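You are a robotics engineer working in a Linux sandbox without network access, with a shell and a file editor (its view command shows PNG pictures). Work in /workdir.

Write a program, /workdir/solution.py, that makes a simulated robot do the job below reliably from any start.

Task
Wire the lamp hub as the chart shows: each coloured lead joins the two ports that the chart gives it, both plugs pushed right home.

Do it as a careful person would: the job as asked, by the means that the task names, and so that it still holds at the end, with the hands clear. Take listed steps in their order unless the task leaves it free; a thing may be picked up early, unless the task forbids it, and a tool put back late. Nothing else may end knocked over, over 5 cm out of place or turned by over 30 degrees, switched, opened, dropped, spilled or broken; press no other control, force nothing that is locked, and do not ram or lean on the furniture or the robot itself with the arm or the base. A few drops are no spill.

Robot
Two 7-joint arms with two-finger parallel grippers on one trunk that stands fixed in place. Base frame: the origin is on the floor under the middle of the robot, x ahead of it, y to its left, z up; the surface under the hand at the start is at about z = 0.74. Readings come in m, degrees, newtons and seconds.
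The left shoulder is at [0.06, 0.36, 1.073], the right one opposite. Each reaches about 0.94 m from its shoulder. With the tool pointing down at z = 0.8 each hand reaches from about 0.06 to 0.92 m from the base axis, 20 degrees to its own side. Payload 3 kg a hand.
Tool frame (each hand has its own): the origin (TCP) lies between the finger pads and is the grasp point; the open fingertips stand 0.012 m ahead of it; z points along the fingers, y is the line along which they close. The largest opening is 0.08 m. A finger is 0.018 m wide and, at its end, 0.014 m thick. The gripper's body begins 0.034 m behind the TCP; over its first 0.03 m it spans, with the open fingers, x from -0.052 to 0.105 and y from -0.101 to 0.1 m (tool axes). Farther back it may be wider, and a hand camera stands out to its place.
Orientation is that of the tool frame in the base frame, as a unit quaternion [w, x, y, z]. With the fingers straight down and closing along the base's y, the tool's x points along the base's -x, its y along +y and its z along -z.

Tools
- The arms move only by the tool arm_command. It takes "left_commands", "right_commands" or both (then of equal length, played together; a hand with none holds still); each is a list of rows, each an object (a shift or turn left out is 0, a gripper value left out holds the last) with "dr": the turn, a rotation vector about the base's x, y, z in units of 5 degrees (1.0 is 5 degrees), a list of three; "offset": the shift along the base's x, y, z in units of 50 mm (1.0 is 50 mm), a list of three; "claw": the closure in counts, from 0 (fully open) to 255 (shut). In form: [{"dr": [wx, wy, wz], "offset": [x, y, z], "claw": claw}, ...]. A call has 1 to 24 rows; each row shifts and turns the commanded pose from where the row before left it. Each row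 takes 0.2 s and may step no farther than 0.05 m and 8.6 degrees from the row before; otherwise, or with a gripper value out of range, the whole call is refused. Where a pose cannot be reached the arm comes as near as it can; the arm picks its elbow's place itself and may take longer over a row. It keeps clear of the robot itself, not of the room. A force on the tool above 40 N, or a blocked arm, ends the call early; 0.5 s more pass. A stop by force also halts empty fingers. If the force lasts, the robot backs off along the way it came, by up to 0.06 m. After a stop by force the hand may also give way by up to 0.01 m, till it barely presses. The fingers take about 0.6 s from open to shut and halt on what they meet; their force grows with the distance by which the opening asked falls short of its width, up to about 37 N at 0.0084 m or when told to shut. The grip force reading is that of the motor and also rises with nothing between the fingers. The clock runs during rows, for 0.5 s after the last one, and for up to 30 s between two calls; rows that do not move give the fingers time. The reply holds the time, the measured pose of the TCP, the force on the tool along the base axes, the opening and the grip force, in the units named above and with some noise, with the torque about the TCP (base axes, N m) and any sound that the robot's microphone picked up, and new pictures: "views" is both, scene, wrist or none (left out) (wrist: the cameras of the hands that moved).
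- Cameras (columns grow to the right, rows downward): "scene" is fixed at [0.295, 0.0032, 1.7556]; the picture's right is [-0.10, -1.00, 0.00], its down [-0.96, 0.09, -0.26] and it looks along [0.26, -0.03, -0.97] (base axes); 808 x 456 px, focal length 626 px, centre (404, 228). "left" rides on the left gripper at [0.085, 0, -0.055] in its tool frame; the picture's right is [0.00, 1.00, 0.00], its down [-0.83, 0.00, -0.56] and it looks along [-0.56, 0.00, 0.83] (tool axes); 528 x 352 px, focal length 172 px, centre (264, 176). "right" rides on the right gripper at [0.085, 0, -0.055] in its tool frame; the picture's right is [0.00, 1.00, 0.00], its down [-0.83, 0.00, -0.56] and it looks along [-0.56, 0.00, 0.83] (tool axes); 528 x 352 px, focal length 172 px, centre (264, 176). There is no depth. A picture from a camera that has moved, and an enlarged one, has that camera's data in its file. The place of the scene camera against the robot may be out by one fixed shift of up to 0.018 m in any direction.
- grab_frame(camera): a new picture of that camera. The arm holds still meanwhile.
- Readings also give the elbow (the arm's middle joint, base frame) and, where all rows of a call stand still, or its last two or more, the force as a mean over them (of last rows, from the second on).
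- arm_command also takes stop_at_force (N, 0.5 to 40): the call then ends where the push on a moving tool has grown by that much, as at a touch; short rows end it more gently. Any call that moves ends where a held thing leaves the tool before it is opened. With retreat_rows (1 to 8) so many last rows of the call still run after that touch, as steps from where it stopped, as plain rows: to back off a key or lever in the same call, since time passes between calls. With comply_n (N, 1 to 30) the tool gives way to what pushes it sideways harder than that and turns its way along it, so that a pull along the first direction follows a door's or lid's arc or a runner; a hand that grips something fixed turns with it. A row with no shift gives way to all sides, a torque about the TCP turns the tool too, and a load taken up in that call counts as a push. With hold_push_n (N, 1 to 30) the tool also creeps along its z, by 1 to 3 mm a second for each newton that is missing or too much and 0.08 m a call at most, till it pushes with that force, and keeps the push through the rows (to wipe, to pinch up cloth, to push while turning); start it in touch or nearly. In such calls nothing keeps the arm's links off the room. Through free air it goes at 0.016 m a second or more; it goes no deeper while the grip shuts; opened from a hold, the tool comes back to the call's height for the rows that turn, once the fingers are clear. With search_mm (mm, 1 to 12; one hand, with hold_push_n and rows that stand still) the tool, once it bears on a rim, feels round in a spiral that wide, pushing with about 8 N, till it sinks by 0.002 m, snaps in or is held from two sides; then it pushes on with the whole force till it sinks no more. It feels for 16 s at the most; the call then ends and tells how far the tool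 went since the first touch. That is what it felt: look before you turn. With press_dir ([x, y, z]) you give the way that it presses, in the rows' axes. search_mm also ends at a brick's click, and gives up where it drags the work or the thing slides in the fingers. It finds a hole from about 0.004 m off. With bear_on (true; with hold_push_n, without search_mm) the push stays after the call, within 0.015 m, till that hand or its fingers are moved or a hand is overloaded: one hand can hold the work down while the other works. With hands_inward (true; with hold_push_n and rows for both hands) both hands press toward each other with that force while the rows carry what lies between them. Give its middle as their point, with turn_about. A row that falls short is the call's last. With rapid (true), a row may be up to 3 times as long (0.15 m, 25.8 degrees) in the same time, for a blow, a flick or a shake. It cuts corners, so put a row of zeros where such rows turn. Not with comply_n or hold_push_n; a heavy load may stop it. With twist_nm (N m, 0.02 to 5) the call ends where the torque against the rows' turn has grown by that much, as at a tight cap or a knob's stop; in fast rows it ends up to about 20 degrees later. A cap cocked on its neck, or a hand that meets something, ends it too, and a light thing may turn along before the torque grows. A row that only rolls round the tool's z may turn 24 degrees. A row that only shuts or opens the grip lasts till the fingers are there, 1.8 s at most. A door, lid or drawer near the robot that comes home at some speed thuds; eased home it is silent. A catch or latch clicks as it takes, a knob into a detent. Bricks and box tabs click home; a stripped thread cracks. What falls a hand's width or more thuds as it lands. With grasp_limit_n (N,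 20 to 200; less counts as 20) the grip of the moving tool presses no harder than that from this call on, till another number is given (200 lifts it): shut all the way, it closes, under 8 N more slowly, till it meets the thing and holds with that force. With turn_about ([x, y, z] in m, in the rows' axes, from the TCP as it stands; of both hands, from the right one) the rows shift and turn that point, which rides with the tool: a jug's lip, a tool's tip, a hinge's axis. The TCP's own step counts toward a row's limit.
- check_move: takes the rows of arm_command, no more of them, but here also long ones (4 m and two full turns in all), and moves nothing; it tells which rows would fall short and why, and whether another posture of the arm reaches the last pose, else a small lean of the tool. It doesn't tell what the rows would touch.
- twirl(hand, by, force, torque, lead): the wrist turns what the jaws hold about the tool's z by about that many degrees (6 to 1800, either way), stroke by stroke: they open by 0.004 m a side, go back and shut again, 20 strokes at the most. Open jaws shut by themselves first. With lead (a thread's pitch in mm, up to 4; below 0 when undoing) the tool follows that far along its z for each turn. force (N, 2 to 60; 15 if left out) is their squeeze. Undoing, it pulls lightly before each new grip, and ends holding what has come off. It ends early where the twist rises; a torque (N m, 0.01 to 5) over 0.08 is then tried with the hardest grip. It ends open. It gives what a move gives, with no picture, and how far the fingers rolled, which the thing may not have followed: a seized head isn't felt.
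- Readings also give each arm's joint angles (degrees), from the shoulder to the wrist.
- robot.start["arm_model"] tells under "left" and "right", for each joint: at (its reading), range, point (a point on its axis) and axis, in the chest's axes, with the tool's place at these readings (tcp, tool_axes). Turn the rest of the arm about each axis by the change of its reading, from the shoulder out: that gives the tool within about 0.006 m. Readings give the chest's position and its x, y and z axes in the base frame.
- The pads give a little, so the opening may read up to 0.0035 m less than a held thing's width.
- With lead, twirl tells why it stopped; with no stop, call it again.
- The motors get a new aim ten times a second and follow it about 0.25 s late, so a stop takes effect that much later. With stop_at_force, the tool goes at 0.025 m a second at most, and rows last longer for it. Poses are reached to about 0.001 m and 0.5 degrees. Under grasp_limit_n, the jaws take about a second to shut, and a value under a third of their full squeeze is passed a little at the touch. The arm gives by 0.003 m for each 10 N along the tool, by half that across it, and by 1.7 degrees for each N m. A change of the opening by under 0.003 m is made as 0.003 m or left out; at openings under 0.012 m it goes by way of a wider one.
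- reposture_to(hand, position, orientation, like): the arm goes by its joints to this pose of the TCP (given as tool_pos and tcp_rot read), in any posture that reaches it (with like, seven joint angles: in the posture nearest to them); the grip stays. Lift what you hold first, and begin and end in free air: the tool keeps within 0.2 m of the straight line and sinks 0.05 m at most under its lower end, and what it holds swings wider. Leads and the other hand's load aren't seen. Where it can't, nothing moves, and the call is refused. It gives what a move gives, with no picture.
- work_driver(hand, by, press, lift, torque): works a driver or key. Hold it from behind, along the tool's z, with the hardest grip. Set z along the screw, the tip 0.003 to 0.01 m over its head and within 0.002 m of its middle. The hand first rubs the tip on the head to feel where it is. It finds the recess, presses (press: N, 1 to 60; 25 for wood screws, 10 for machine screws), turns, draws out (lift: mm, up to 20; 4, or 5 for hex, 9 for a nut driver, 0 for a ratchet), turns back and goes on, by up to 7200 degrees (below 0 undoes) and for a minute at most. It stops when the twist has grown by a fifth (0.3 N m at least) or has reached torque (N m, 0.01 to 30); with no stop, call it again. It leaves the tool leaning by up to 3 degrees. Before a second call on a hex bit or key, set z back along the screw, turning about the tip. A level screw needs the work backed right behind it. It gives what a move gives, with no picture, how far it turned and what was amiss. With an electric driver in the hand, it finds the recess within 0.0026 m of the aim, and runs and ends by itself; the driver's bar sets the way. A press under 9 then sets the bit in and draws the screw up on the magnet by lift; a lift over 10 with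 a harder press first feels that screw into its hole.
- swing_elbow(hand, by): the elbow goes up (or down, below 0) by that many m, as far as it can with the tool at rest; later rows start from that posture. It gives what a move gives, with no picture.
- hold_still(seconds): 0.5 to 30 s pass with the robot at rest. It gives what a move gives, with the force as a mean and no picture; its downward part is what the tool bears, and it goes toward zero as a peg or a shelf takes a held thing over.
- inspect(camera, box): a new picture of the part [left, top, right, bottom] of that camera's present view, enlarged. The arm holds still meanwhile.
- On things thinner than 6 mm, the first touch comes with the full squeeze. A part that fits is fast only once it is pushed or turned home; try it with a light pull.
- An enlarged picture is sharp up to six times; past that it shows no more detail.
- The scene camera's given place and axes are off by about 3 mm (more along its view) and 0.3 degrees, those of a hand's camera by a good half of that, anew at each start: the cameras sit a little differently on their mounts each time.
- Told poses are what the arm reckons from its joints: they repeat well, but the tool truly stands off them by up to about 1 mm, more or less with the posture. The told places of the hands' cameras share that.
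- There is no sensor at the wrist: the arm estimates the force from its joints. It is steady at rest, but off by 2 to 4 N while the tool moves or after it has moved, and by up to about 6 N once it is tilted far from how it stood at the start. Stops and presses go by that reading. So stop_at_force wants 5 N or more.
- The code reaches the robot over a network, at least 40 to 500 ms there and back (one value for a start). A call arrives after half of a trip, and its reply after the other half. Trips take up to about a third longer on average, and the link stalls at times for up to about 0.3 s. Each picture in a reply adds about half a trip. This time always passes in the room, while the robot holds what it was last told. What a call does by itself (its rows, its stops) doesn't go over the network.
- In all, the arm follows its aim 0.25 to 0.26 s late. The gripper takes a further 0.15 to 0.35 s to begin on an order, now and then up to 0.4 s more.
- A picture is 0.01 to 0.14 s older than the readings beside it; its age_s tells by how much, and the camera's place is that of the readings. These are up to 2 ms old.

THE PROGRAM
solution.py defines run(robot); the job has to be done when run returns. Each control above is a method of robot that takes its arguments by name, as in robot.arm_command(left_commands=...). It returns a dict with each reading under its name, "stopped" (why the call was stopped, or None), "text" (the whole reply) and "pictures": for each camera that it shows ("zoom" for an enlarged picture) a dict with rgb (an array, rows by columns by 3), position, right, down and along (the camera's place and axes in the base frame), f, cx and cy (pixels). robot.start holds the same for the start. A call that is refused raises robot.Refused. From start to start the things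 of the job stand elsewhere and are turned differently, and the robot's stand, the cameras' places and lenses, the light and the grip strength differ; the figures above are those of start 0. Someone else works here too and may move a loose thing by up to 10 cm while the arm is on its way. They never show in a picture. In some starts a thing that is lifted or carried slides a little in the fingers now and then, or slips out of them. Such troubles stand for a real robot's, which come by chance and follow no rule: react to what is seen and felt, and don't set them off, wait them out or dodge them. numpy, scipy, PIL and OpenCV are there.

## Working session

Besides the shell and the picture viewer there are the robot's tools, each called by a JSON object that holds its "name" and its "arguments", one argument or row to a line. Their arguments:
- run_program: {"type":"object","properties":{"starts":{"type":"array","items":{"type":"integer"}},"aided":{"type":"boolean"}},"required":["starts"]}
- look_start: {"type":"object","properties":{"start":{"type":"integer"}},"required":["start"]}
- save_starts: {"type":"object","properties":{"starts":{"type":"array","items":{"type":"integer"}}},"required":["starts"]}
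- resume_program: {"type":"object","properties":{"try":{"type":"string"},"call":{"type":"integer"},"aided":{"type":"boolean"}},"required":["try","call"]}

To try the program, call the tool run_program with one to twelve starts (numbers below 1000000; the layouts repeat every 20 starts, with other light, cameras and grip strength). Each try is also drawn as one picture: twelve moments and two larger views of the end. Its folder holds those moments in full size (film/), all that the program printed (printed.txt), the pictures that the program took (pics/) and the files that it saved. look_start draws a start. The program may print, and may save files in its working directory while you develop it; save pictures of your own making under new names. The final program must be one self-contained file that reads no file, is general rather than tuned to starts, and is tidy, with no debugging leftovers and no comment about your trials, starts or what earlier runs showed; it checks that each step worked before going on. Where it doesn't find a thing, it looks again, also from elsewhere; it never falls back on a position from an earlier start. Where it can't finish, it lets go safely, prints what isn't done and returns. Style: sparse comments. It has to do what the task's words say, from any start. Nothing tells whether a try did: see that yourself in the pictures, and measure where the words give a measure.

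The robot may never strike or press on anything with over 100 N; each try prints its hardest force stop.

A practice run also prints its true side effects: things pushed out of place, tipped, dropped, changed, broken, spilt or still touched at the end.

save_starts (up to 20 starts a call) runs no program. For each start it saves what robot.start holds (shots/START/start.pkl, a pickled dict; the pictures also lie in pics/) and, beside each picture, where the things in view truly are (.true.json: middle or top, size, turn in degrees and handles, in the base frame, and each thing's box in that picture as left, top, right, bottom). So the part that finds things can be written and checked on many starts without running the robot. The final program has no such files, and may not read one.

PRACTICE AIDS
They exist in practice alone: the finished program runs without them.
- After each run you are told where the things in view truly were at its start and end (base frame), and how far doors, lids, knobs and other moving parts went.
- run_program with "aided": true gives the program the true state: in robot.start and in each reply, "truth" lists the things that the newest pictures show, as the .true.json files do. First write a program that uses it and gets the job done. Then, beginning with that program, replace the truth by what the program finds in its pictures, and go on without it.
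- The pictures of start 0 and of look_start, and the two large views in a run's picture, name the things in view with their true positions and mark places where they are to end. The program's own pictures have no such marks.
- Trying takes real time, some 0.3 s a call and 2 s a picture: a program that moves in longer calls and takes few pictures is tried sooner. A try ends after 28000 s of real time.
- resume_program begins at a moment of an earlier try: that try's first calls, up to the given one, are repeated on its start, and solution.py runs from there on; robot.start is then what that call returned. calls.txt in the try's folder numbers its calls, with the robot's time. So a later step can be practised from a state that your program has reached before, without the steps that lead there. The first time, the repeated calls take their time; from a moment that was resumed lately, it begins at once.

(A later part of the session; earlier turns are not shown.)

View /workdir/v/a.png

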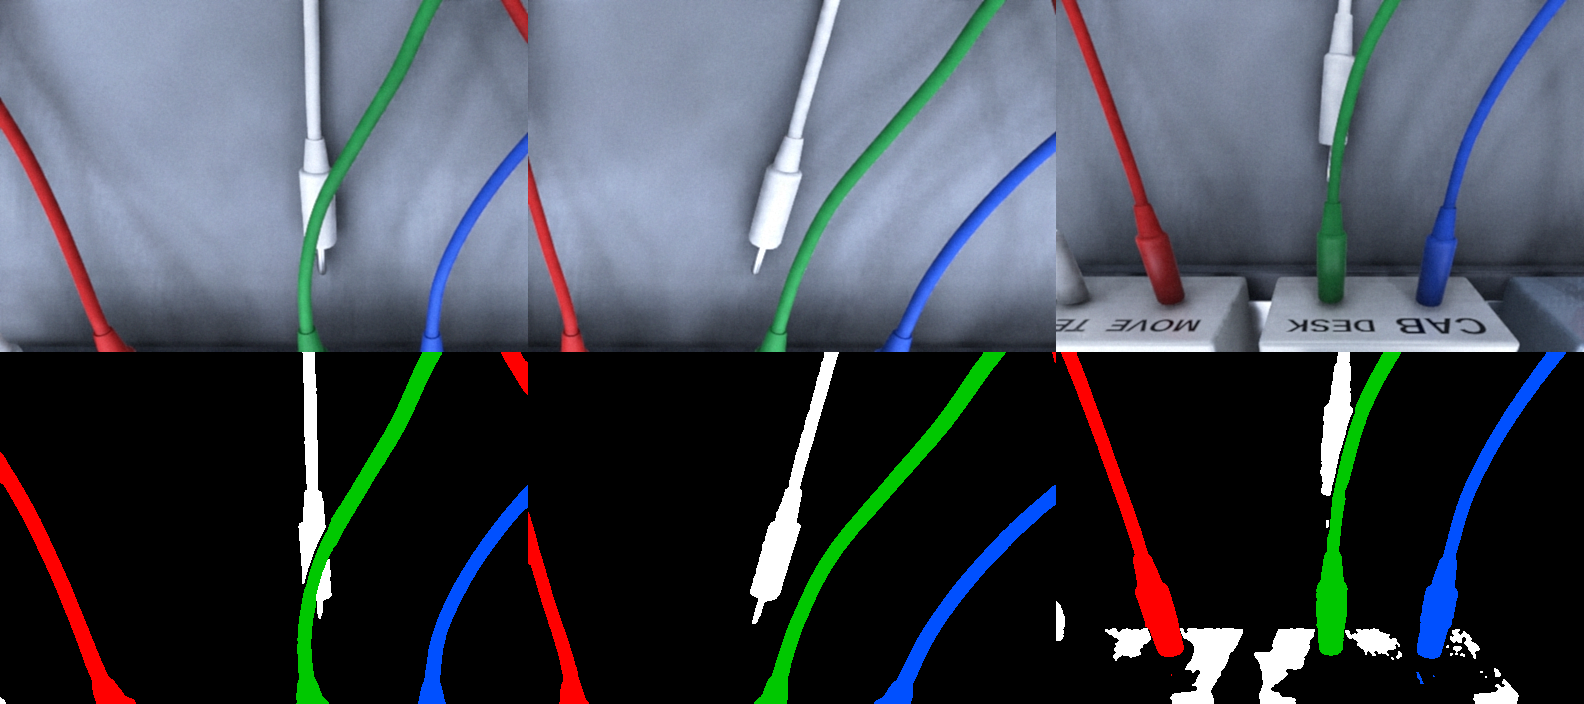

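```bash
cd /workdir && wc -l src/* && cat src/1_vision.py
```

```text
  409 src/1_vision.py
  170 src/2_arms.py
  120 src/3_plan.py
  422 src/4_job.py
 1121 total
"""Wire the lamp hub: read the chart, find ports and plugs with the hand cameras, push each plug home."""
import itertools
from collections import Counter
from dataclasses import dataclass

import cv2
import numpy as np
from scipy import ndimage
from scipy.optimize import least_squares
from scipy.signal import find_peaks
from scipy.spatial.transform import Rotation

# Hue in degrees and least saturation of each lead, after balancing on the grey mat.
HUES = {'red': (1, 0.38), 'orange': (19, 0.50), 'yellow': (47, 0.53),
        'green': (131, 0.28), 'blue': (225, 0.35), 'purple': (272, 0.30)}
COLOURS = list(HUES) + ['white']
BARE, HIDDEN = -1, -2

# The plug: pin, barrel and strain relief, then the cord.
PIN, BARREL, RELIEF = 0.014, 0.0276, 0.010
RADIUS = 0.0055
UP = np.array([0.0, 0.0, 1.0])


def unit(v):
    return v / np.maximum(np.linalg.norm(v, axis=-1, keepdims=True), 1e-12)


def wrap(degrees):
    return (degrees + 180.0) % 360.0 - 180.0


def heading(yaw, pitch=0.0):
    yaw, pitch = np.broadcast_arrays(np.radians(yaw), np.radians(pitch))
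    return np.stack([np.cos(yaw) * np.cos(pitch), np.sin(yaw) * np.cos(pitch), np.sin(pitch)], -1)


def angles(direction):
    x, y, z = unit(direction)
    return np.degrees(np.arctan2(y, x)), np.degrees(np.arcsin(z))


def grid(*axes):
    return np.stack(np.meshgrid(*axes, indexing='ij'), -1).reshape(-1, len(axes))


def disc(radius):
    size = 2 * max(1, int(round(radius))) + 1
    return cv2.getStructuringElement(cv2.MORPH_ELLIPSE, (size, size))


class View:
    """A picture with its camera, and the lead colour of each pixel."""

    def __init__(self, picture):
        self.picture = picture  #D
        self.rgb = picture['rgb'].astype(np.float32)
        self.eye = np.array(picture['position'], float)
        self.axes = np.array([picture['right'], picture['down'], picture['along']], float)
        self.focal = float(picture['f'])
        self.centre = np.array([picture['cx'], picture['cy']], float) - 0.5
        self.hidden = np.zeros(self.rgb.shape[:2], np.uint8)
        self.balanced = self.labels = None
        self.shows = lambda points: True

    def depth(self, points):
        return np.maximum((points - self.eye) @ self.axes[2], 1e-3)

    def project(self, points):
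        return self.centre + self.focal * ((points - self.eye) @ self.axes[:2].T) / self.depth(points)[..., None]

    def rays(self, pixels):
        return unit((np.asarray(pixels) - self.centre) / self.focal @ self.axes[:2] + self.axes[2])

    def on_level(self, pixels, height):
        rays = self.rays(pixels)
        return self.eye + rays * ((height - self.eye[2]) / np.minimum(rays[..., 2:], -1e-3))

    def hide(self, corners):
        """Mark what a convex body covers."""
        corners = corners[self.depth(corners) > 0.005]
        if len(corners) > 2:
            outline = cv2.convexHull(np.clip(self.project(corners), -3e4, 3e4).round().astype(np.int32))
            cv2.fillConvexPoly(self.hidden, outline, 1)

    def classify(self, grey, distance):
        """Label the pixels; distance is about how far the leads are from the camera."""
        self.balanced = cv2.GaussianBlur(self.rgb, (0, 0), 0.7) / (255.0 * np.float32(grey))
        hue, saturation, value = cv2.split(cv2.cvtColor(self.balanced, cv2.COLOR_RGB2HSV))
        gaps = np.stack([np.abs(wrap(hue - h)) for h, _ in HUES.values()])
        nearest = gaps.argmin(0)
        floor = np.array([s for _, s in HUES.values()])[nearest]
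        vivid = (saturation > floor) & (gaps.min(0) < 22) & (saturation * value > 0.05)
        labels = np.where(vivid, nearest, BARE).astype(np.int8)

        # White is told from the mat by being warmer, and brighter than its surroundings in every channel.
        per_mm = self.focal / distance / 1000
        level = self.balanced.min(2)
        plain = (labels == BARE) & (self.hidden == 0)
        if plain.any():
            near = ndimage.distance_transform_edt(~plain, return_distances=False, return_indices=True)
            scale = min(1.0, 0.5 / per_mm)
            small = cv2.resize(level[tuple(near)], None, fx=scale, fy=scale, interpolation=cv2.INTER_AREA)
            ground = cv2.medianBlur(np.clip(small * 230, 0, 255).astype(np.uint8), 2 * int(25 * per_mm * scale) + 1)
            ground = cv2.resize(ground.astype(np.float32) / 230, level.shape[::-1])
            soft = cv2.GaussianBlur(self.balanced, (0, 0), 1.0)
            warm = soft[..., 0] > 1.035 * soft[..., 2]
            white = plain & warm & (level > 1.15 * ground + 0.01) & (saturation < 0.3)
            white = cv2.morphologyEx(white.astype(np.uint8), cv2.MORPH_OPEN, np.ones((2, 2), np.uint8), anchor=(0, 0))
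            labels[white > 0] = COLOURS.index('white')
        if per_mm > 2:
            for k in np.unique(labels[labels >= 0]):
                filled = cv2.morphologyEx((labels == k).astype(np.uint8), cv2.MORPH_CLOSE, disc(0.7 * per_mm))
                labels[(filled > 0) & (labels == BARE)] = k
        labels[self.hidden > 0] = HIDDEN
        self.labels = labels
        return self

    def lookup(self, image, pixels, outside):
        at = np.round(pixels).astype(int)
        rows, columns = image.shape
        inside = (at[..., 0] >= 0) & (at[..., 0] < columns) & (at[..., 1] >= 0) & (at[..., 1] < rows)
        return np.where(inside, image[np.clip(at[..., 1], 0, rows - 1), np.clip(at[..., 0], 0, columns - 1)], outside)

    def label_at(self, points):
        return self.lookup(self.labels, self.project(points), HIDDEN)

    def strength(self, colour):
        """An image that steps down where a thing of this colour ends."""
        if colour == 'white':
            return self.balanced.mean(2)
        pure = cv2.cvtColor(np.float32([[[HUES[colour][0], 1, 1]]]), cv2.COLOR_HSV2RGB)[0, 0]
        return self.balanced @ unit(pure - pure.mean())


def mat_grey(view, level):
    """The colour cast of the mat, taken from the plain pixels beside the leads."""
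    view.classify(np.ones(3), view.eye[2] - level)
    leads = np.isin(view.labels, [COLOURS.index(c) for c in ('red', 'green', 'orange', 'blue')]).astype(np.uint8)
    leads = cv2.morphologyEx(leads, cv2.MORPH_OPEN, np.ones((2, 2), np.uint8))
    beside = (cv2.dilate(leads, disc(14)) > cv2.dilate(leads, disc(4))) & (view.labels == BARE)
    beside &= view.rgb.mean(2) > 60
    if beside.sum() < 200:
        return None
    grey = np.median(view.rgb[beside] / view.rgb[beside].mean(1, keepdims=True), 0)
    return grey / grey[1]


# A plug's pose is x, y, z of its barrel's middle, then the yaw and pitch of its pin.

def silhouette(poses, eye):
    """Points on the plug's outline as seen from eye, and the outward direction at each."""
    middle, axis = poses[..., None, :3], heading(poses[..., 3], poses[..., 4])[..., None, :]
    sight = unit(middle - eye)
    side = unit(np.cross(axis, sight))
    ahead = np.cross(sight, side)
    slant = np.sum(axis * sight, -1, keepdims=True)
    lift = np.cross(side, axis)
    lift = lift * np.where(np.sum(lift * ahead, -1, keepdims=True) < 0, -1.0, 1.0)

    half, wall, rim = BARREL / 2, RADIUS - 0.0001, RADIUS - 0.0004
    model = [(s, wall, phi) for s in np.linspace(0.002 - half, half - 0.002, 6) for phi in (0, 180)]
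    model += [(half - 0.0003, rim, phi) for phi in (25, 42, 58, 74, 106, 122, 138, 155)]
    model += [(0.0003 - half, rim, phi) for phi in (-18, -30, -150, -162)]
    model += [(-half - s, 0.004 - 0.00125 * s / RELIEF, phi) for s in (0.005, 0.007, 0.009) for phi in (0, 180)]
    s, r, phi = np.array(model).T[:, :, None]
    cos, sin = np.cos(np.radians(phi)), np.sin(np.radians(phi))
    points = middle + s * axis + r * (cos * side + sin * lift)
    return points, unit(cos * side * np.maximum(np.abs(slant), 0.15) + sin * ahead)


def agreement(views, colour, poses, margin):
    """From 0 to 1: how well a plug at each pose explains the pictures."""
    own = COLOURS.index(colour)
    total, count = 0.0, 0.0
    for view in views:
        points, out = silhouette(poses, view.eye)
        inner, outer = view.label_at(points - margin * out), view.label_at(points + margin * out)
        seen = (inner != HIDDEN) & (outer != HIDDEN) & view.shows(points)
        total = total + (seen * ((inner == own) + 0.4 * ((inner >= 0) & (inner != own)) - (outer == own))).sum(-1)
        count = count + np.maximum(seen.sum(-1), 0.4 * seen.shape[-1])
    return total / count


def tail_sign(view, colour, poses):
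    """From -1 to 1: whether the cord runs on behind each pose rather than ahead of it."""
    axis = heading(poses[:, 3])[:, None, None]
    steps = np.array([0.019, 0.022, 0.025, 0.028, 0.031])[:, None, None]
    across = np.linspace(-0.003, 0.003, 5)[:, None] * np.cross(UP, axis)
    behind, ahead = [(view.label_at(poses[:, None, None, :3] + sign * steps * axis + across)
                      == COLOURS.index(colour)).any(2).mean(1) for sign in (-1, 1)]
    return behind - ahead


def spot_plugs(view, colour, level):
    """Rough poses of this colour's plugs, taken to lie at that level, as (score, pose), best first."""
    mask = (view.labels == COLOURS.index(colour)).astype(np.uint8)
    per_mm = view.focal / max(view.eye[2] - level, 0.05) / 1000
    thick = cv2.distanceTransform(cv2.morphologyEx(mask, cv2.MORPH_CLOSE, disc(0.8 * per_mm)), cv2.DIST_L2, 5)
    pixels = np.argwhere(thick > 1.2)[:, ::-1]
    if not len(pixels):
        return []
    points = view.on_level(pixels, level)
    scale = view.depth(points) / view.focal
    radius = thick[pixels[:, 1], pixels[:, 0]] * scale
    widest = cv2.dilate(thick, disc(6 * per_mm))[pixels[:, 1], pixels[:, 0]] * scale
    points = points[(radius > 0.003) & (widest < 0.0135) & (scale < 0.003)]
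    points = np.unique(np.round(points[:, :2] / 0.002), axis=0)[:1500] * 0.002
    if not len(points):
        return []
    poses = np.array([[x, y, level, yaw, 0.0] for x, y in points for yaw in range(-180, 180, 12)])
    scores = 0.8 * agreement([view], colour, poses, 0.0025) + 0.2 * tail_sign(view, colour, poses)
    found = []
    while scores.max() > 0.45 and len(found) < 4:
        best = poses[scores.argmax()]
        near = best + grid(*[np.linspace(-0.002, 0.002, 5)] * 2, [0.0], np.linspace(-8, 8, 5), [0.0])
        fine = agreement([view], colour, near, 0.0025) + agreement([view], colour, near, 0.0015)
        fine = 0.4 * fine + 0.2 * tail_sign(view, colour, near)
        found.append((fine.max(), near[fine > fine.max() - 0.015].mean(0)))
        offset = poses[:, :3] - best[:3]
        axis = heading(best[3])
        scores[(np.abs(offset @ axis) < 0.02) & (np.abs(offset @ np.cross(UP, axis)) < 0.008)] = 0
    return sorted(found, key=lambda item: -item[0])


def fit_plug(views, colour, pose, spread, expected=None):
    """Draw a rough pose onto the edges in the pictures; spread weighs how near it stays to expected.

    Returns the pose and the share of the outline that found its edge."""
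    expected = pose if expected is None else expected
    own, spread = COLOURS.index(colour), np.asarray(spread, float)
    images = [view.strength(colour) for view in views]
    share = 0.0
    for reach in (0.003, 0.002, 0.0012, 0.0008):
        marks, usable = [], 0
        for view, image in zip(views, images):
            points, out = silhouette(pose, view.eye)
            scale = view.depth(pose[:3]) / view.focal
            at = view.project(points)
            normal = unit(view.project(points + 1e-4 * out) - at)
            steps = np.arange(-reach / scale - 1.5, reach / scale + 1.6, 0.5)
            line = at[:, None] + steps[:, None] * normal[:, None]
            profile = ndimage.map_coordinates(image, [line[..., 1], line[..., 0]], order=1, mode='nearest')
            fall = -ndimage.gaussian_filter1d(profile, 1.5, axis=1, order=1, mode='nearest')
            best = fall.argmax(1)
            labels = view.lookup(view.labels, line, HIDDEN)
            clear = (labels != HIDDEN).all(1) & view.shows(points)
            usable += clear.sum()
            peak = fall.max(1)
            good = clear & (labels == own).any(1) & (best > 0) & (best < len(steps) - 1)
            if good.sum() > 3:
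                good &= peak > 0.25 * np.median(peak[good])
                marks.append((view, good, normal[good], line[np.arange(len(best)), best][good], scale))

        def misfit(step):
            trial = pose + step * [0.001, 0.001, 0.001, 2.0, 2.0]
            parts = [np.sum((view.project(silhouette(trial, view.eye)[0][good]) - edge) * normal, 1) * scale / 0.0002
                     for view, good, normal, edge, scale in marks]
            return np.concatenate(parts + [(trial - expected) / spread])

        if not marks:
            return pose, 0.0
        result = least_squares(misfit, np.zeros(5), loss='cauchy', f_scale=max(1.0, reach / 0.0008), max_nfev=25)
        pose = pose + result.x * [0.001, 0.001, 0.001, 2.0, 2.0]
        share = (np.abs(result.fun[:-5]) < 2.5).sum() / max(usable, 12)
    return pose, share


def triangulate_plug(views, colour, near, level):
    """The full pose of the plug that the last view shows nearest to that point."""
    found = [pose for score, pose in spot_plugs(views[-1], colour, level) if score > 0.45]
    if not found:
        return None
    best = min(found, key=lambda pose: np.linalg.norm(pose[:2] - near[:2]))
    sight = best[:3] - views[-1].eye
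    poses = np.array([np.r_[best[:3] + sight * rise / sight[2] + slide * heading(best[3]), best[3] + turn, pitch]
                      for rise in np.arange(-0.004, 0.04, 0.002) for slide in (-0.003, 0.0, 0.003)
                      for turn in (0.0, 180.0) for pitch in range(-40, 41, 10)])
    scores = agreement(views, colour, poses, 0.002) + agreement(views, colour, poses, 0.001)
    pose, share = fit_plug(views, colour, poses[scores.argmax()], [0.01, 0.01, 0.01, 30, 30])
    pose[3] = wrap(pose[3])
    return pose if share > 0.45 and agreement(views, colour, pose, 0.0012) > 0.5 else None


def carve(views, centre, floor, span=0.08):
    """The leads near centre as points with a colour each; the last view is the one from overhead."""
    side, heights = np.arange(-span, span, 0.0015), np.arange(-0.002, 0.062, 0.002)
    points = (grid(side, side, heights) + [centre[0], centre[1], floor]).reshape(-1, len(heights), 3)
    labels = np.array([view.label_at(points) for view in views])
    votes = (labels == labels[-1]).sum(0) * (labels != BARE).all(0) * (labels[-1] >= 0)
    best = (votes == votes.max(1, keepdims=True)) & (votes >= 2)
    middle = (best.cumsum(1) >= best.sum(1, keepdims=True) / 2).argmax(1)
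    columns = np.flatnonzero(best.any(1))
    return points[columns, middle[columns]], labels[-1][columns, middle[columns]]


def follow_cord(plug, points):
    """Places along the cord behind a plug, each with the direction toward the plug."""
    ahead = heading(plug[3], plug[4])
    place, path = plug[:3] - (BARREL / 2 + RELIEF) * ahead, []
    for _ in range(9):
        guess = place - 0.006 * ahead
        near = points[np.linalg.norm((points - guess) * [1, 1, 0.3], axis=1) < 0.0045]
        if len(near) >= 6:
            guess = guess + (near.mean(0) - guess) * [1, 1, 0.5]
            ahead = unit(ahead + unit(place - guess))
            path.append((guess, ahead))
        place = guess
    return path


def dark_spots(view):
    """Middles and widths, in pixels, of the small lone dark spots in a picture."""
    grey = cv2.GaussianBlur(view.rgb.mean(2), (0, 0), 0.8)
    dark = 1 - (grey + 1) / (cv2.morphologyEx(grey, cv2.MORPH_CLOSE, disc(view.focal / 40)) + 1)
    count, parts, stats, _ = cv2.connectedComponentsWithStats((dark > 0.2).astype(np.uint8))
    spots = []
    for k in range(1, count):
        left, top, width, height, area = stats[k]
        if not (5 < area and max(width, height) < view.focal / 18 and area > 0.5 * width * height):
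            continue
        box = np.s_[max(top - 3, 0):top + height + 3, max(left - 3, 0):left + width + 3]
        peak = dark[box].max()
        if peak < 0.3 or view.hidden[box].any() or dark[box].shape != (height + 6, width + 6):
            continue
        weight = np.maximum(dark[box] - 0.4 * peak, 0) * (parts[box] == k)
        if weight.any():
            row, column = ndimage.center_of_mass(weight)
            spots.append((left - 3 + column, top - 3 + row, (weight > 0).any(0).sum()))
    return np.array(spots).reshape(-1, 3)


def nearest_point(eyes, rays):
    across = np.eye(3) - rays[:, :, None] * rays[:, None, :]
    return np.linalg.solve(across.sum(0), np.einsum('nij,nj->i', across, eyes))


def find_holes(views, floor):
    """The port holes that several views agree on: dark spots of a pin's size in one level row."""
    spots = [dark_spots(view) for view in views]
    points = []
    for (a, view_a), (b, view_b) in itertools.combinations(enumerate(views), 2):
        for spot_a, spot_b in itertools.product(spots[a], spots[b]):
            rays = np.array([view_a.rays(spot_a[:2]), view_b.rays(spot_b[:2])])
            if rays[0] @ rays[1] > 0.985:
                continue
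            point = nearest_point(np.array([view_a.eye, view_b.eye]), rays)
            if not floor + 0.018 < point[2] < floor + 0.08:
                continue
            seen = []
            for view, found in zip(views, spots):
                if len(found):
                    scale = view.depth(point) / view.focal
                    miss = np.linalg.norm(found[:, :2] - view.project(point), axis=1) * scale
                    k = miss.argmin()
                    if miss[k] < 0.0011 and 0.0025 < found[k, 2] * scale < 0.0075:
                        seen.append((view.eye, view.rays(found[k, :2])))
            if len(seen) >= 2:
                points.append(np.r_[nearest_point(*map(np.array, zip(*seen))), len(seen)])
    kept = []
    for point in sorted(points, key=lambda p: -p[3]):
        if all(np.linalg.norm(point[:3] - other[:3]) > 0.004 for other in kept):
            kept.append(point)
    kept, row = np.array(kept).reshape(-1, 4), np.zeros((0, 4))
    for p, q in itertools.combinations(kept, 2):
        if np.linalg.norm(p[:2] - q[:2]) > 0.06 and abs(p[2] - q[2]) < 0.002:
            on_line = kept[np.linalg.norm(np.cross(kept[:, :3] - p[:3], unit(q[:3] - p[:3])), axis=1) < 0.002]
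            if (on_line[:, 3] - 1).sum() > (row[:, 3] - 1).sum():
                row = on_line
    return row[np.argsort(-row[:, 1]), :3]


def read_chart(view, places):
    """The colour that each port takes, or None; places tells how far left each port is.

    The chart draws the ports to scale in one row, so a line along that row crosses each coloured
    wire twice. The two ports left over take the white lead."""
    hue, saturation, value = cv2.split(cv2.cvtColor(view.balanced, cv2.COLOR_RGB2HSV))
    nearest = np.stack([np.abs(wrap(hue - h)) for h, _ in HUES.values()]).argmin(0)
    rows, columns = hue.shape
    across = np.arange(columns)
    choices = np.array(list(itertools.combinations(range(len(places)), 2 * len(HUES))))
    votes = Counter()
    for row, slope in itertools.product(range(rows), np.linspace(-0.06, 0.06, 7)):
        line = np.clip(np.round(row + slope * (across - columns / 2)).astype(int), 0, rows - 1), across
        peaks = find_peaks(ndimage.gaussian_filter1d(saturation[line], 1.0), height=0.25, prominence=0.17)[0]
        peaks = peaks[value[line][peaks] > 0.12]
        peaks = peaks[np.argsort(-view.rays(np.c_[peaks, line[0][peaks]])[:, 1])]
        colours = nearest[line][peaks]
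        if sorted(colours) != sorted(2 * list(range(len(HUES)))):
            continue
        misses = []
        for u in places[choices]:
            terms = np.c_[np.ones(len(u)), peaks, -peaks * u]
            misses.append(np.abs(terms @ np.linalg.lstsq(terms, u, rcond=None)[0] - u).max())
        if min(misses) < 0.008:
            takes = np.full(len(places), COLOURS.index('white'))
            takes[choices[np.argmin(misses)]] = colours
            votes[tuple(takes)] += 1
    if not votes or votes.most_common(1)[0][1] < max(3, 0.8 * sum(votes.values())):
        return None
    return [COLOURS[k] for k in votes.most_common(1)[0][0]]


def merged(holes, more):
    """Both lists of holes as one, from left to right."""
    fresh = np.linalg.norm(more[:, None] - holes, axis=-1).min(1, initial=1.0) > 0.012
    holes = np.r_[holes, more[fresh]]
    return holes[np.argsort(-holes[:, 1])]
```

```bash
cd /workdir && cat src/2_arms.py src/3_plan.py
```

```text
# The hand. BODY holds the lowest corners of its housing, in the tool frame.
TIP, FINGER_WIDTH, FINGER_THICKNESS, WIDEST = 0.012, 0.018, 0.014, 0.08
BODY = np.array([[x, y, -0.034] for x in (-0.021, 0.021) for y in (-0.095, 0.095)]
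                + [[0.0, y, -0.034] for y in (-0.102, 0.102)] + [[-0.052, y, -0.043] for y in (-0.012, 0.012)])


class Setback(Exception):
    """A step did not work out."""


def hand_turn(yaw=0.0, pitch=0.0):
    """Fingers down with the camera behind them; pitch swings the fingers forward."""
    return Rotation.from_euler('yz', [180.0 - pitch, yaw], degrees=True)


class Arm:
    """One arm, with the pose that it was last told and what has been learnt about its camera."""

    def __init__(self, robot, side):
        self.robot, self.side, self.sign = robot, side, 1 if side == 'left' else -1
        self.shoulder = np.array([0.06, 0.36 * self.sign, 0.0])
        self.reply, self.sounds = robot.start, ''
        self.aim, self.turn = self.position, self.rotation
        self.camera = View(robot.start['pictures'][side])
        self.mount = self.to_tool(self.camera.eye), self.rotation.inv().apply(self.camera.axes)
        self.grey = np.ones(3)
        self.ports = None
        self.floor = None
        self.seen_floor = None
        self.seen_middle = None

    @property
    def position(self):
        return np.array(self.reply[self.side + '_tool_pos'], float)

    @property
    def rotation(self):
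        return Rotation.from_quat(np.roll(self.reply[self.side + '_tcp_rot'], -1))

    @property
    def force(self):
        return np.array(self.reply[self.side + '_contact_force'], float)

    @property
    def width(self):
        return float(self.reply[self.side + '_width'])

    def to_tool(self, points):
        return (points - self.position) @ self.rotation.as_matrix()

    def to_base(self, points):
        return self.position + points @ self.rotation.as_matrix().T

    def strain(self, points):
        """Zero where the downward hand works with ease, rising toward the ends of its reach."""
        radius = np.linalg.norm((points - self.shoulder)[..., :2], axis=-1)
        cost = np.maximum(0.42 - radius, 0) / 0.04 + np.maximum(radius - 0.76, 0) / 0.015
        return np.where((radius > 0.28) & (radius < 0.81), cost, np.inf)

    def yaw_range(self, point):
        bearing = angles(point * [1, 1, 0] - self.shoulder)[0]
        return (bearing - 140, bearing + 105) if self.sign > 0 else (bearing - 105, bearing + 140)

    def within_reach(self, point):
        out = (point - self.shoulder) * [1, 1, 0]
        return point - unit(out) * max(np.linalg.norm(out) - 0.79, 0.0)

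    def send(self, rows, **options):
        for first in range(0, len(rows), 24):
            self.reply = self.robot.arm_command(**{self.side + '_commands': rows[first:first + 24]}, **options)
            self.sounds += ' '.join(line for line in self.reply['text'].splitlines() if 'heard' in line)
            log_move(self, options)  #D
            if self.reply['stopped']:
                self.aim, self.turn = self.position, self.rotation
                return False
        return True

    def go(self, *stops, turn=None, step=0.04, opening=None, **options):
        """Move through the stops, turning on the way to the last. False if the call was cut short."""
        rows, start, turn = [], self.aim, self.turn if turn is None else turn
        for k, stop in enumerate(stops):
            spin = (turn * self.turn.inv()).as_rotvec(degrees=True) * (k == len(stops) - 1)
            count = int(max(np.linalg.norm(stop - start) / step, np.linalg.norm(spin) / 7.0)) + 1
            rows += [{'offset': ((stop - start) / count / 0.05).tolist(), 'dr': (spin / count / 5).tolist()}] * count
            start = stop
        if opening is not None:
            rows[0] = {**rows[0], 'claw': round(255 * (1 - opening / WIDEST))}
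        self.aim, self.turn = start, turn
        return self.send(rows, **options)

    def reach(self, *stops, turn=None, **options):
        """Like go, but see that the hand gets there."""
        turn = self.turn if turn is None else turn
        for path in (stops, stops[-1:]):
            if not self.go(*path, turn=turn, **options):
                raise Setback(f'the {self.side} hand was stopped: {self.reply["stopped"]}')
            if np.linalg.norm(self.position - self.aim) < 0.004 and (self.rotation * turn.inv()).magnitude() < 0.05:
                return
            self.aim, self.turn = self.position, self.rotation
        raise Setback(f'the {self.side} hand fell short')

    def grip(self, opening):
        self.send([{'claw': round(255 * (1 - opening / WIDEST))}])

    def look(self, points):
        """A picture enlarged on these points."""
        self.camera.eye, self.camera.axes = self.to_base(self.mount[0]), self.rotation.apply(self.mount[1])
        pixels, size = self.camera.project(points), np.array(self.camera.hidden.shape[::-1])
        low, high = np.clip(pixels.min(0), 0, size - 40), np.clip(pixels.max(0), 40, size)
        box = [int(v) for v in np.r_[low, np.maximum(high, low + 40)]]
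        return View(self.robot.inspect(camera=self.side, box=box)['pictures']['zoom'])

    def hide_fingers(self, view):
        for sign in (-1, 1):
            across = sign * (self.width / 2 + np.array([-0.001, FINGER_THICKNESS + 0.002]))
            view.hide(self.to_base(np.r_[grid([-0.01, 0.01], across, [TIP + 0.001, -0.01]),
                                         grid([-0.015, 0.015], [across[0], sign * 0.07], [-0.034])]))


class Hub:
    """The row of ports. A place on the board is u to the left of its middle and d in front of it."""

    def __init__(self, ports):
        self.origin = ports.mean(0) * [1, 1, 0]
        self.left = unit((ports[0] - ports[-1]) * [1, 1, 0])
        self.into = np.cross(self.left, UP)
        self.yaw = angles(self.into)[0]
        self.ports, self.places = ports, self.u(ports)

    def u(self, points):
        return (points - self.origin) @ self.left

    def d(self, points):
        return (self.origin - points) @ self.into

    def point(self, u, d, z):
        return self.points([u], [d], [z])[0]

    def points(self, us, ds, zs):
        return self.origin + grid(us, ds, zs) @ np.array([self.left, -self.into, UP])


@dataclass
class Grasp:
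    """A way to take a lead's end; firm means by the barrel, so that it can be pushed in."""
    position: np.ndarray
    yaw: float
    pitch: float
    opening: float
    firm: bool


@dataclass
class Load:
    """A plug in the hand: its barrel's middle and its direction, in the tool frame."""
    colour: str
    middle: np.ndarray
    axis: np.ndarray
    firm: bool

    def pose(self, arm):
        return np.r_[arm.to_base(self.middle), angles(arm.rotation.apply(self.axis))]

    def hand_pose(self, middle, yaw):
        """Where the hand has to be for the plug to lie level there."""
        twist, tilt = angles(hand_turn().apply(self.axis))
        turn = hand_turn(yaw - twist, -tilt if self.firm else 0.0)
        return middle - turn.apply(self.middle), turn


BOX_HEIGHT = 0.067
LONGEST_SPAN = 0.33


def wiring_order(hub, takes, plugs):
    """The leads in the order in which those already wired cover the rest least."""
    ports = {colour: hub.places[[c == colour for c in takes]] for colour in plugs}
    cover = Counter()
    for over, under in itertools.permutations(plugs, 2):
        lying = sorted((hub.u(pose[:3]) for pose in plugs[under]), reverse=True)
        for u, goal in zip(lying, ports[under]):
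            inside = np.clip(1 + min(ports[over][0] - u, u - ports[over][1]) / 0.03, 0, 1)
            cover[over, under] += inside * (0.1 + abs(goal - u))
    return min(itertools.permutations(plugs), key=lambda order: sum(map(cover.get, itertools.combinations(order, 2),
                                                                        itertools.repeat(0))))


def free_spots(hub, views, floor, ignored=None):
    """The clearest place to lay a plug in each strip of the board, and a cost for each."""
    us, ds = np.arange(hub.places[-1] - 0.1, hub.places[0] + 0.1, 0.002), np.arange(0.07, 0.25, 0.002)
    points = hub.points(us, ds, [floor + 0.003]).reshape(len(us), len(ds), 3)
    labels = np.array([view.label_at(points) for view in views])
    taken = ((labels >= 0) & (labels != ignored)).any(0) | (labels == HIDDEN).all(0)
    clearance = ndimage.distance_transform_edt(~taken) * 0.002
    cost = (np.maximum(0.03 - clearance, 0) / 0.012) ** 2 + (np.maximum(ds - 0.13, 0) / 0.07) ** 2
    cost[:, (ds < 0.12) | (ds > 0.22)] = np.inf
    strips = [np.s_[first:first + 15] for first in range(20, len(us) - 34, 15)]
    best = [np.unravel_index(cost[strip].argmin(), cost[strip].shape) for strip in strips]
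    return (np.array([points[strip][at] for strip, at in zip(strips, best)]),
            np.array([cost[strip][at] for strip, at in zip(strips, best)]))


def rank_moves(hub, arms, ends, goals, loose, spots, spot_costs):
    """Every next move for one lead as (cost, end, arm, target), cheapest first.

    End 0 is the left one. A target is a free spot, or None for that end's port. The ends are walked
    along the board in turn, never past each other and never so far apart that the cord pulls."""
    nodes = [np.r_[[end], spots, [goal]] for end, goal in zip(ends, goals)]
    strain = [np.array([arm.strain(points) for arm in arms]) for points in nodes]
    steps = [1 + cost[:, :, None] + cost[:, None, :] + np.r_[np.inf, spot_costs, 0] for cost in strain]
    for step, free in zip(steps, loose):
        step[:, -1] = np.inf
        step[:, 0] += 0 if free else np.inf

    span = np.linalg.norm((nodes[0][:, None] - nodes[1])[..., :2], axis=-1)
    passed = hub.u(nodes[0])[:, None] - hub.u(nodes[1]) < 0.035
    pulls = []
    for moved, (spans, crossed) in enumerate([(span, passed), (span.T, passed.T)]):
        lying = np.r_[[loose[1 - moved]], [True] * len(spots), [False]]
        weight = lying * np.where(hub.d(nodes[1 - moved]) < 0.1, 1.5, 0.7)
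        pulls.append(weight * (np.maximum(spans - 0.15, 0) / 0.15) ** 2 + 5.0 * (crossed & lying)
                     + 20.0 * (spans < 0.035) + np.maximum(spans - LONGEST_SPAN, 0) / 0.005)

    rest = np.full(span.shape, np.inf)
    rest[-1 if loose[0] else 0, -1 if loose[1] else 0] = 0
    for _ in range(10):
        rest = np.minimum(rest, (steps[0].min(0)[:, :, None] + (pulls[0] + rest)[None]).min(1))
        rest = np.minimum(rest, (steps[1].min(0)[:, :, None] + (pulls[1] + rest.T)[None]).min(1).T)
    moves = [(steps[end][k, 0, j] + pulls[end][j, 0] + (rest.T if end else rest)[j, 0], end, arm, target)
             for end in (0, 1) for k, arm in enumerate(arms) for j, target in enumerate([*spots, None], 1)]
    return sorted((move for move in moves if np.isfinite(move[0])), key=lambda move: move[0])


def clears_boxes(hub, position, turn, floor):
    corners = position + turn.apply(BODY)
    low = corners[:, 2] < floor + BOX_HEIGHT + 0.003
    return hub.d(position) > 0.03 and (hub.d(corners[low]) > 0.004).all()


def choose_grasp(hub, arm, plug, points, own, failed):
    """The grasp that keeps the fingers clearest of the other leads, seen as points; own marks this lead's.

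    The fingers come down shut to just above the plug and open there, so a cord that hangs higher
    than that is only pushed aside."""
    axis, cord = heading(plug[3], plug[4]), follow_cord(plug, points[own])
    spine = np.array([plug[:3] + s * axis for s in np.arange(-BARREL / 2 - RELIEF, BARREL / 2, 0.002)]
                     + [place for place, _ in cord])
    tip = plug[:3] + (BARREL + PIN) / 2 * axis
    mine = own & (np.linalg.norm((points[:, None] - spine)[..., :2], axis=-1).min(1) < RADIUS + 0.0025)
    points = points[~mine & (np.linalg.norm((points - tip)[:, :2], axis=1) > PIN / 2 - 0.001)]

    holds = [(plug[:3] + s * axis, plug[3], RADIUS, cost)
             for s, cost in ((-0.002, 0), (0.001, 1), (-0.005, 0.5), (-0.008, 2), (-0.011, 6))]
    holds += [(place, angles(ahead)[0], 0.002, 25 + k) for k, (place, ahead) in enumerate(cord) if k > 0]
    gaps = [0.005] if arm.seen_middle is None else [0.005, 0.0025]
    best, lowest = None, np.inf
    for (centre, yaw, radius, base), twist, flip, lean in itertools.product(
            holds, (0, 8, -8, 15, -15, 22, -22, 35, -35), (0, 180), (0, 15)):
        barrel = radius == RADIUS
        firm = barrel and not flip and abs(twist) < 25
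        pitch = lean + (np.clip(plug[4], 0, 15) if firm else 0)
        yaw = wrap(yaw + twist + flip)
        turn = hand_turn(yaw, pitch)
        height = max(centre[2] - arm.seen_floor - 0.007, 0.0007 + FINGER_WIDTH / 2 * np.sin(np.radians(pitch)))
        fingers = turn.apply(UP)
        position = centre + fingers * ((height - centre[2] + arm.seen_floor) / fingers[2] - TIP)
        position[2] += arm.floor - arm.seen_floor
        base += 6 * (twist / 22) ** 2 + lean / 5 + 25 * (barrel and not firm) + 3 * bool(flip)
        base += sum(20 for other in failed if np.linalg.norm(other - position) < 0.005)
        low, high = arm.yaw_range(position)
        if base > lowest or not low < yaw < high or not clears_boxes(hub, position, turn, arm.floor):
            continue

        offsets = points[points[:, 2] > arm.seen_floor + height - 0.004] - centre
        along, across = offsets @ heading(yaw), offsets @ heading(yaw + 90)
        hanging = (offsets[:, 2] > radius + 0.008) & (hub.d(offsets + centre) > BARREL + RELIEF)
        half = (radius + FINGER_WIDTH / 2 * np.sin(np.radians(abs(twist)))) / np.cos(np.radians(twist))
        for left, right in itertools.product(gaps, repeat=2):
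            shift, opening = (left - right) / 2, 2 * half + left + right
            sweep = np.where(hanging, FINGER_THICKNESS, opening / 2 + FINGER_THICKNESS)
            inside = np.minimum(FINGER_WIDTH / 2 - np.abs(along), sweep - np.abs(across - shift))
            cost = base + (np.clip(inside / 0.004 + 0.7, 0, 1) ** 2).sum() + (0.01 - left - right) / 0.002
            if cost < lowest:
                best, lowest = Grasp(position + shift * heading(yaw + 90), yaw, pitch, opening, firm), cost
    log('grasp', best, 'cost %.1f' % lowest, 'cord', len(cord), 'd %.3f' % hub.d(plug[:3]))  #D
    if best is None:
        raise Setback('there is no room to take a plug')
    return best
```

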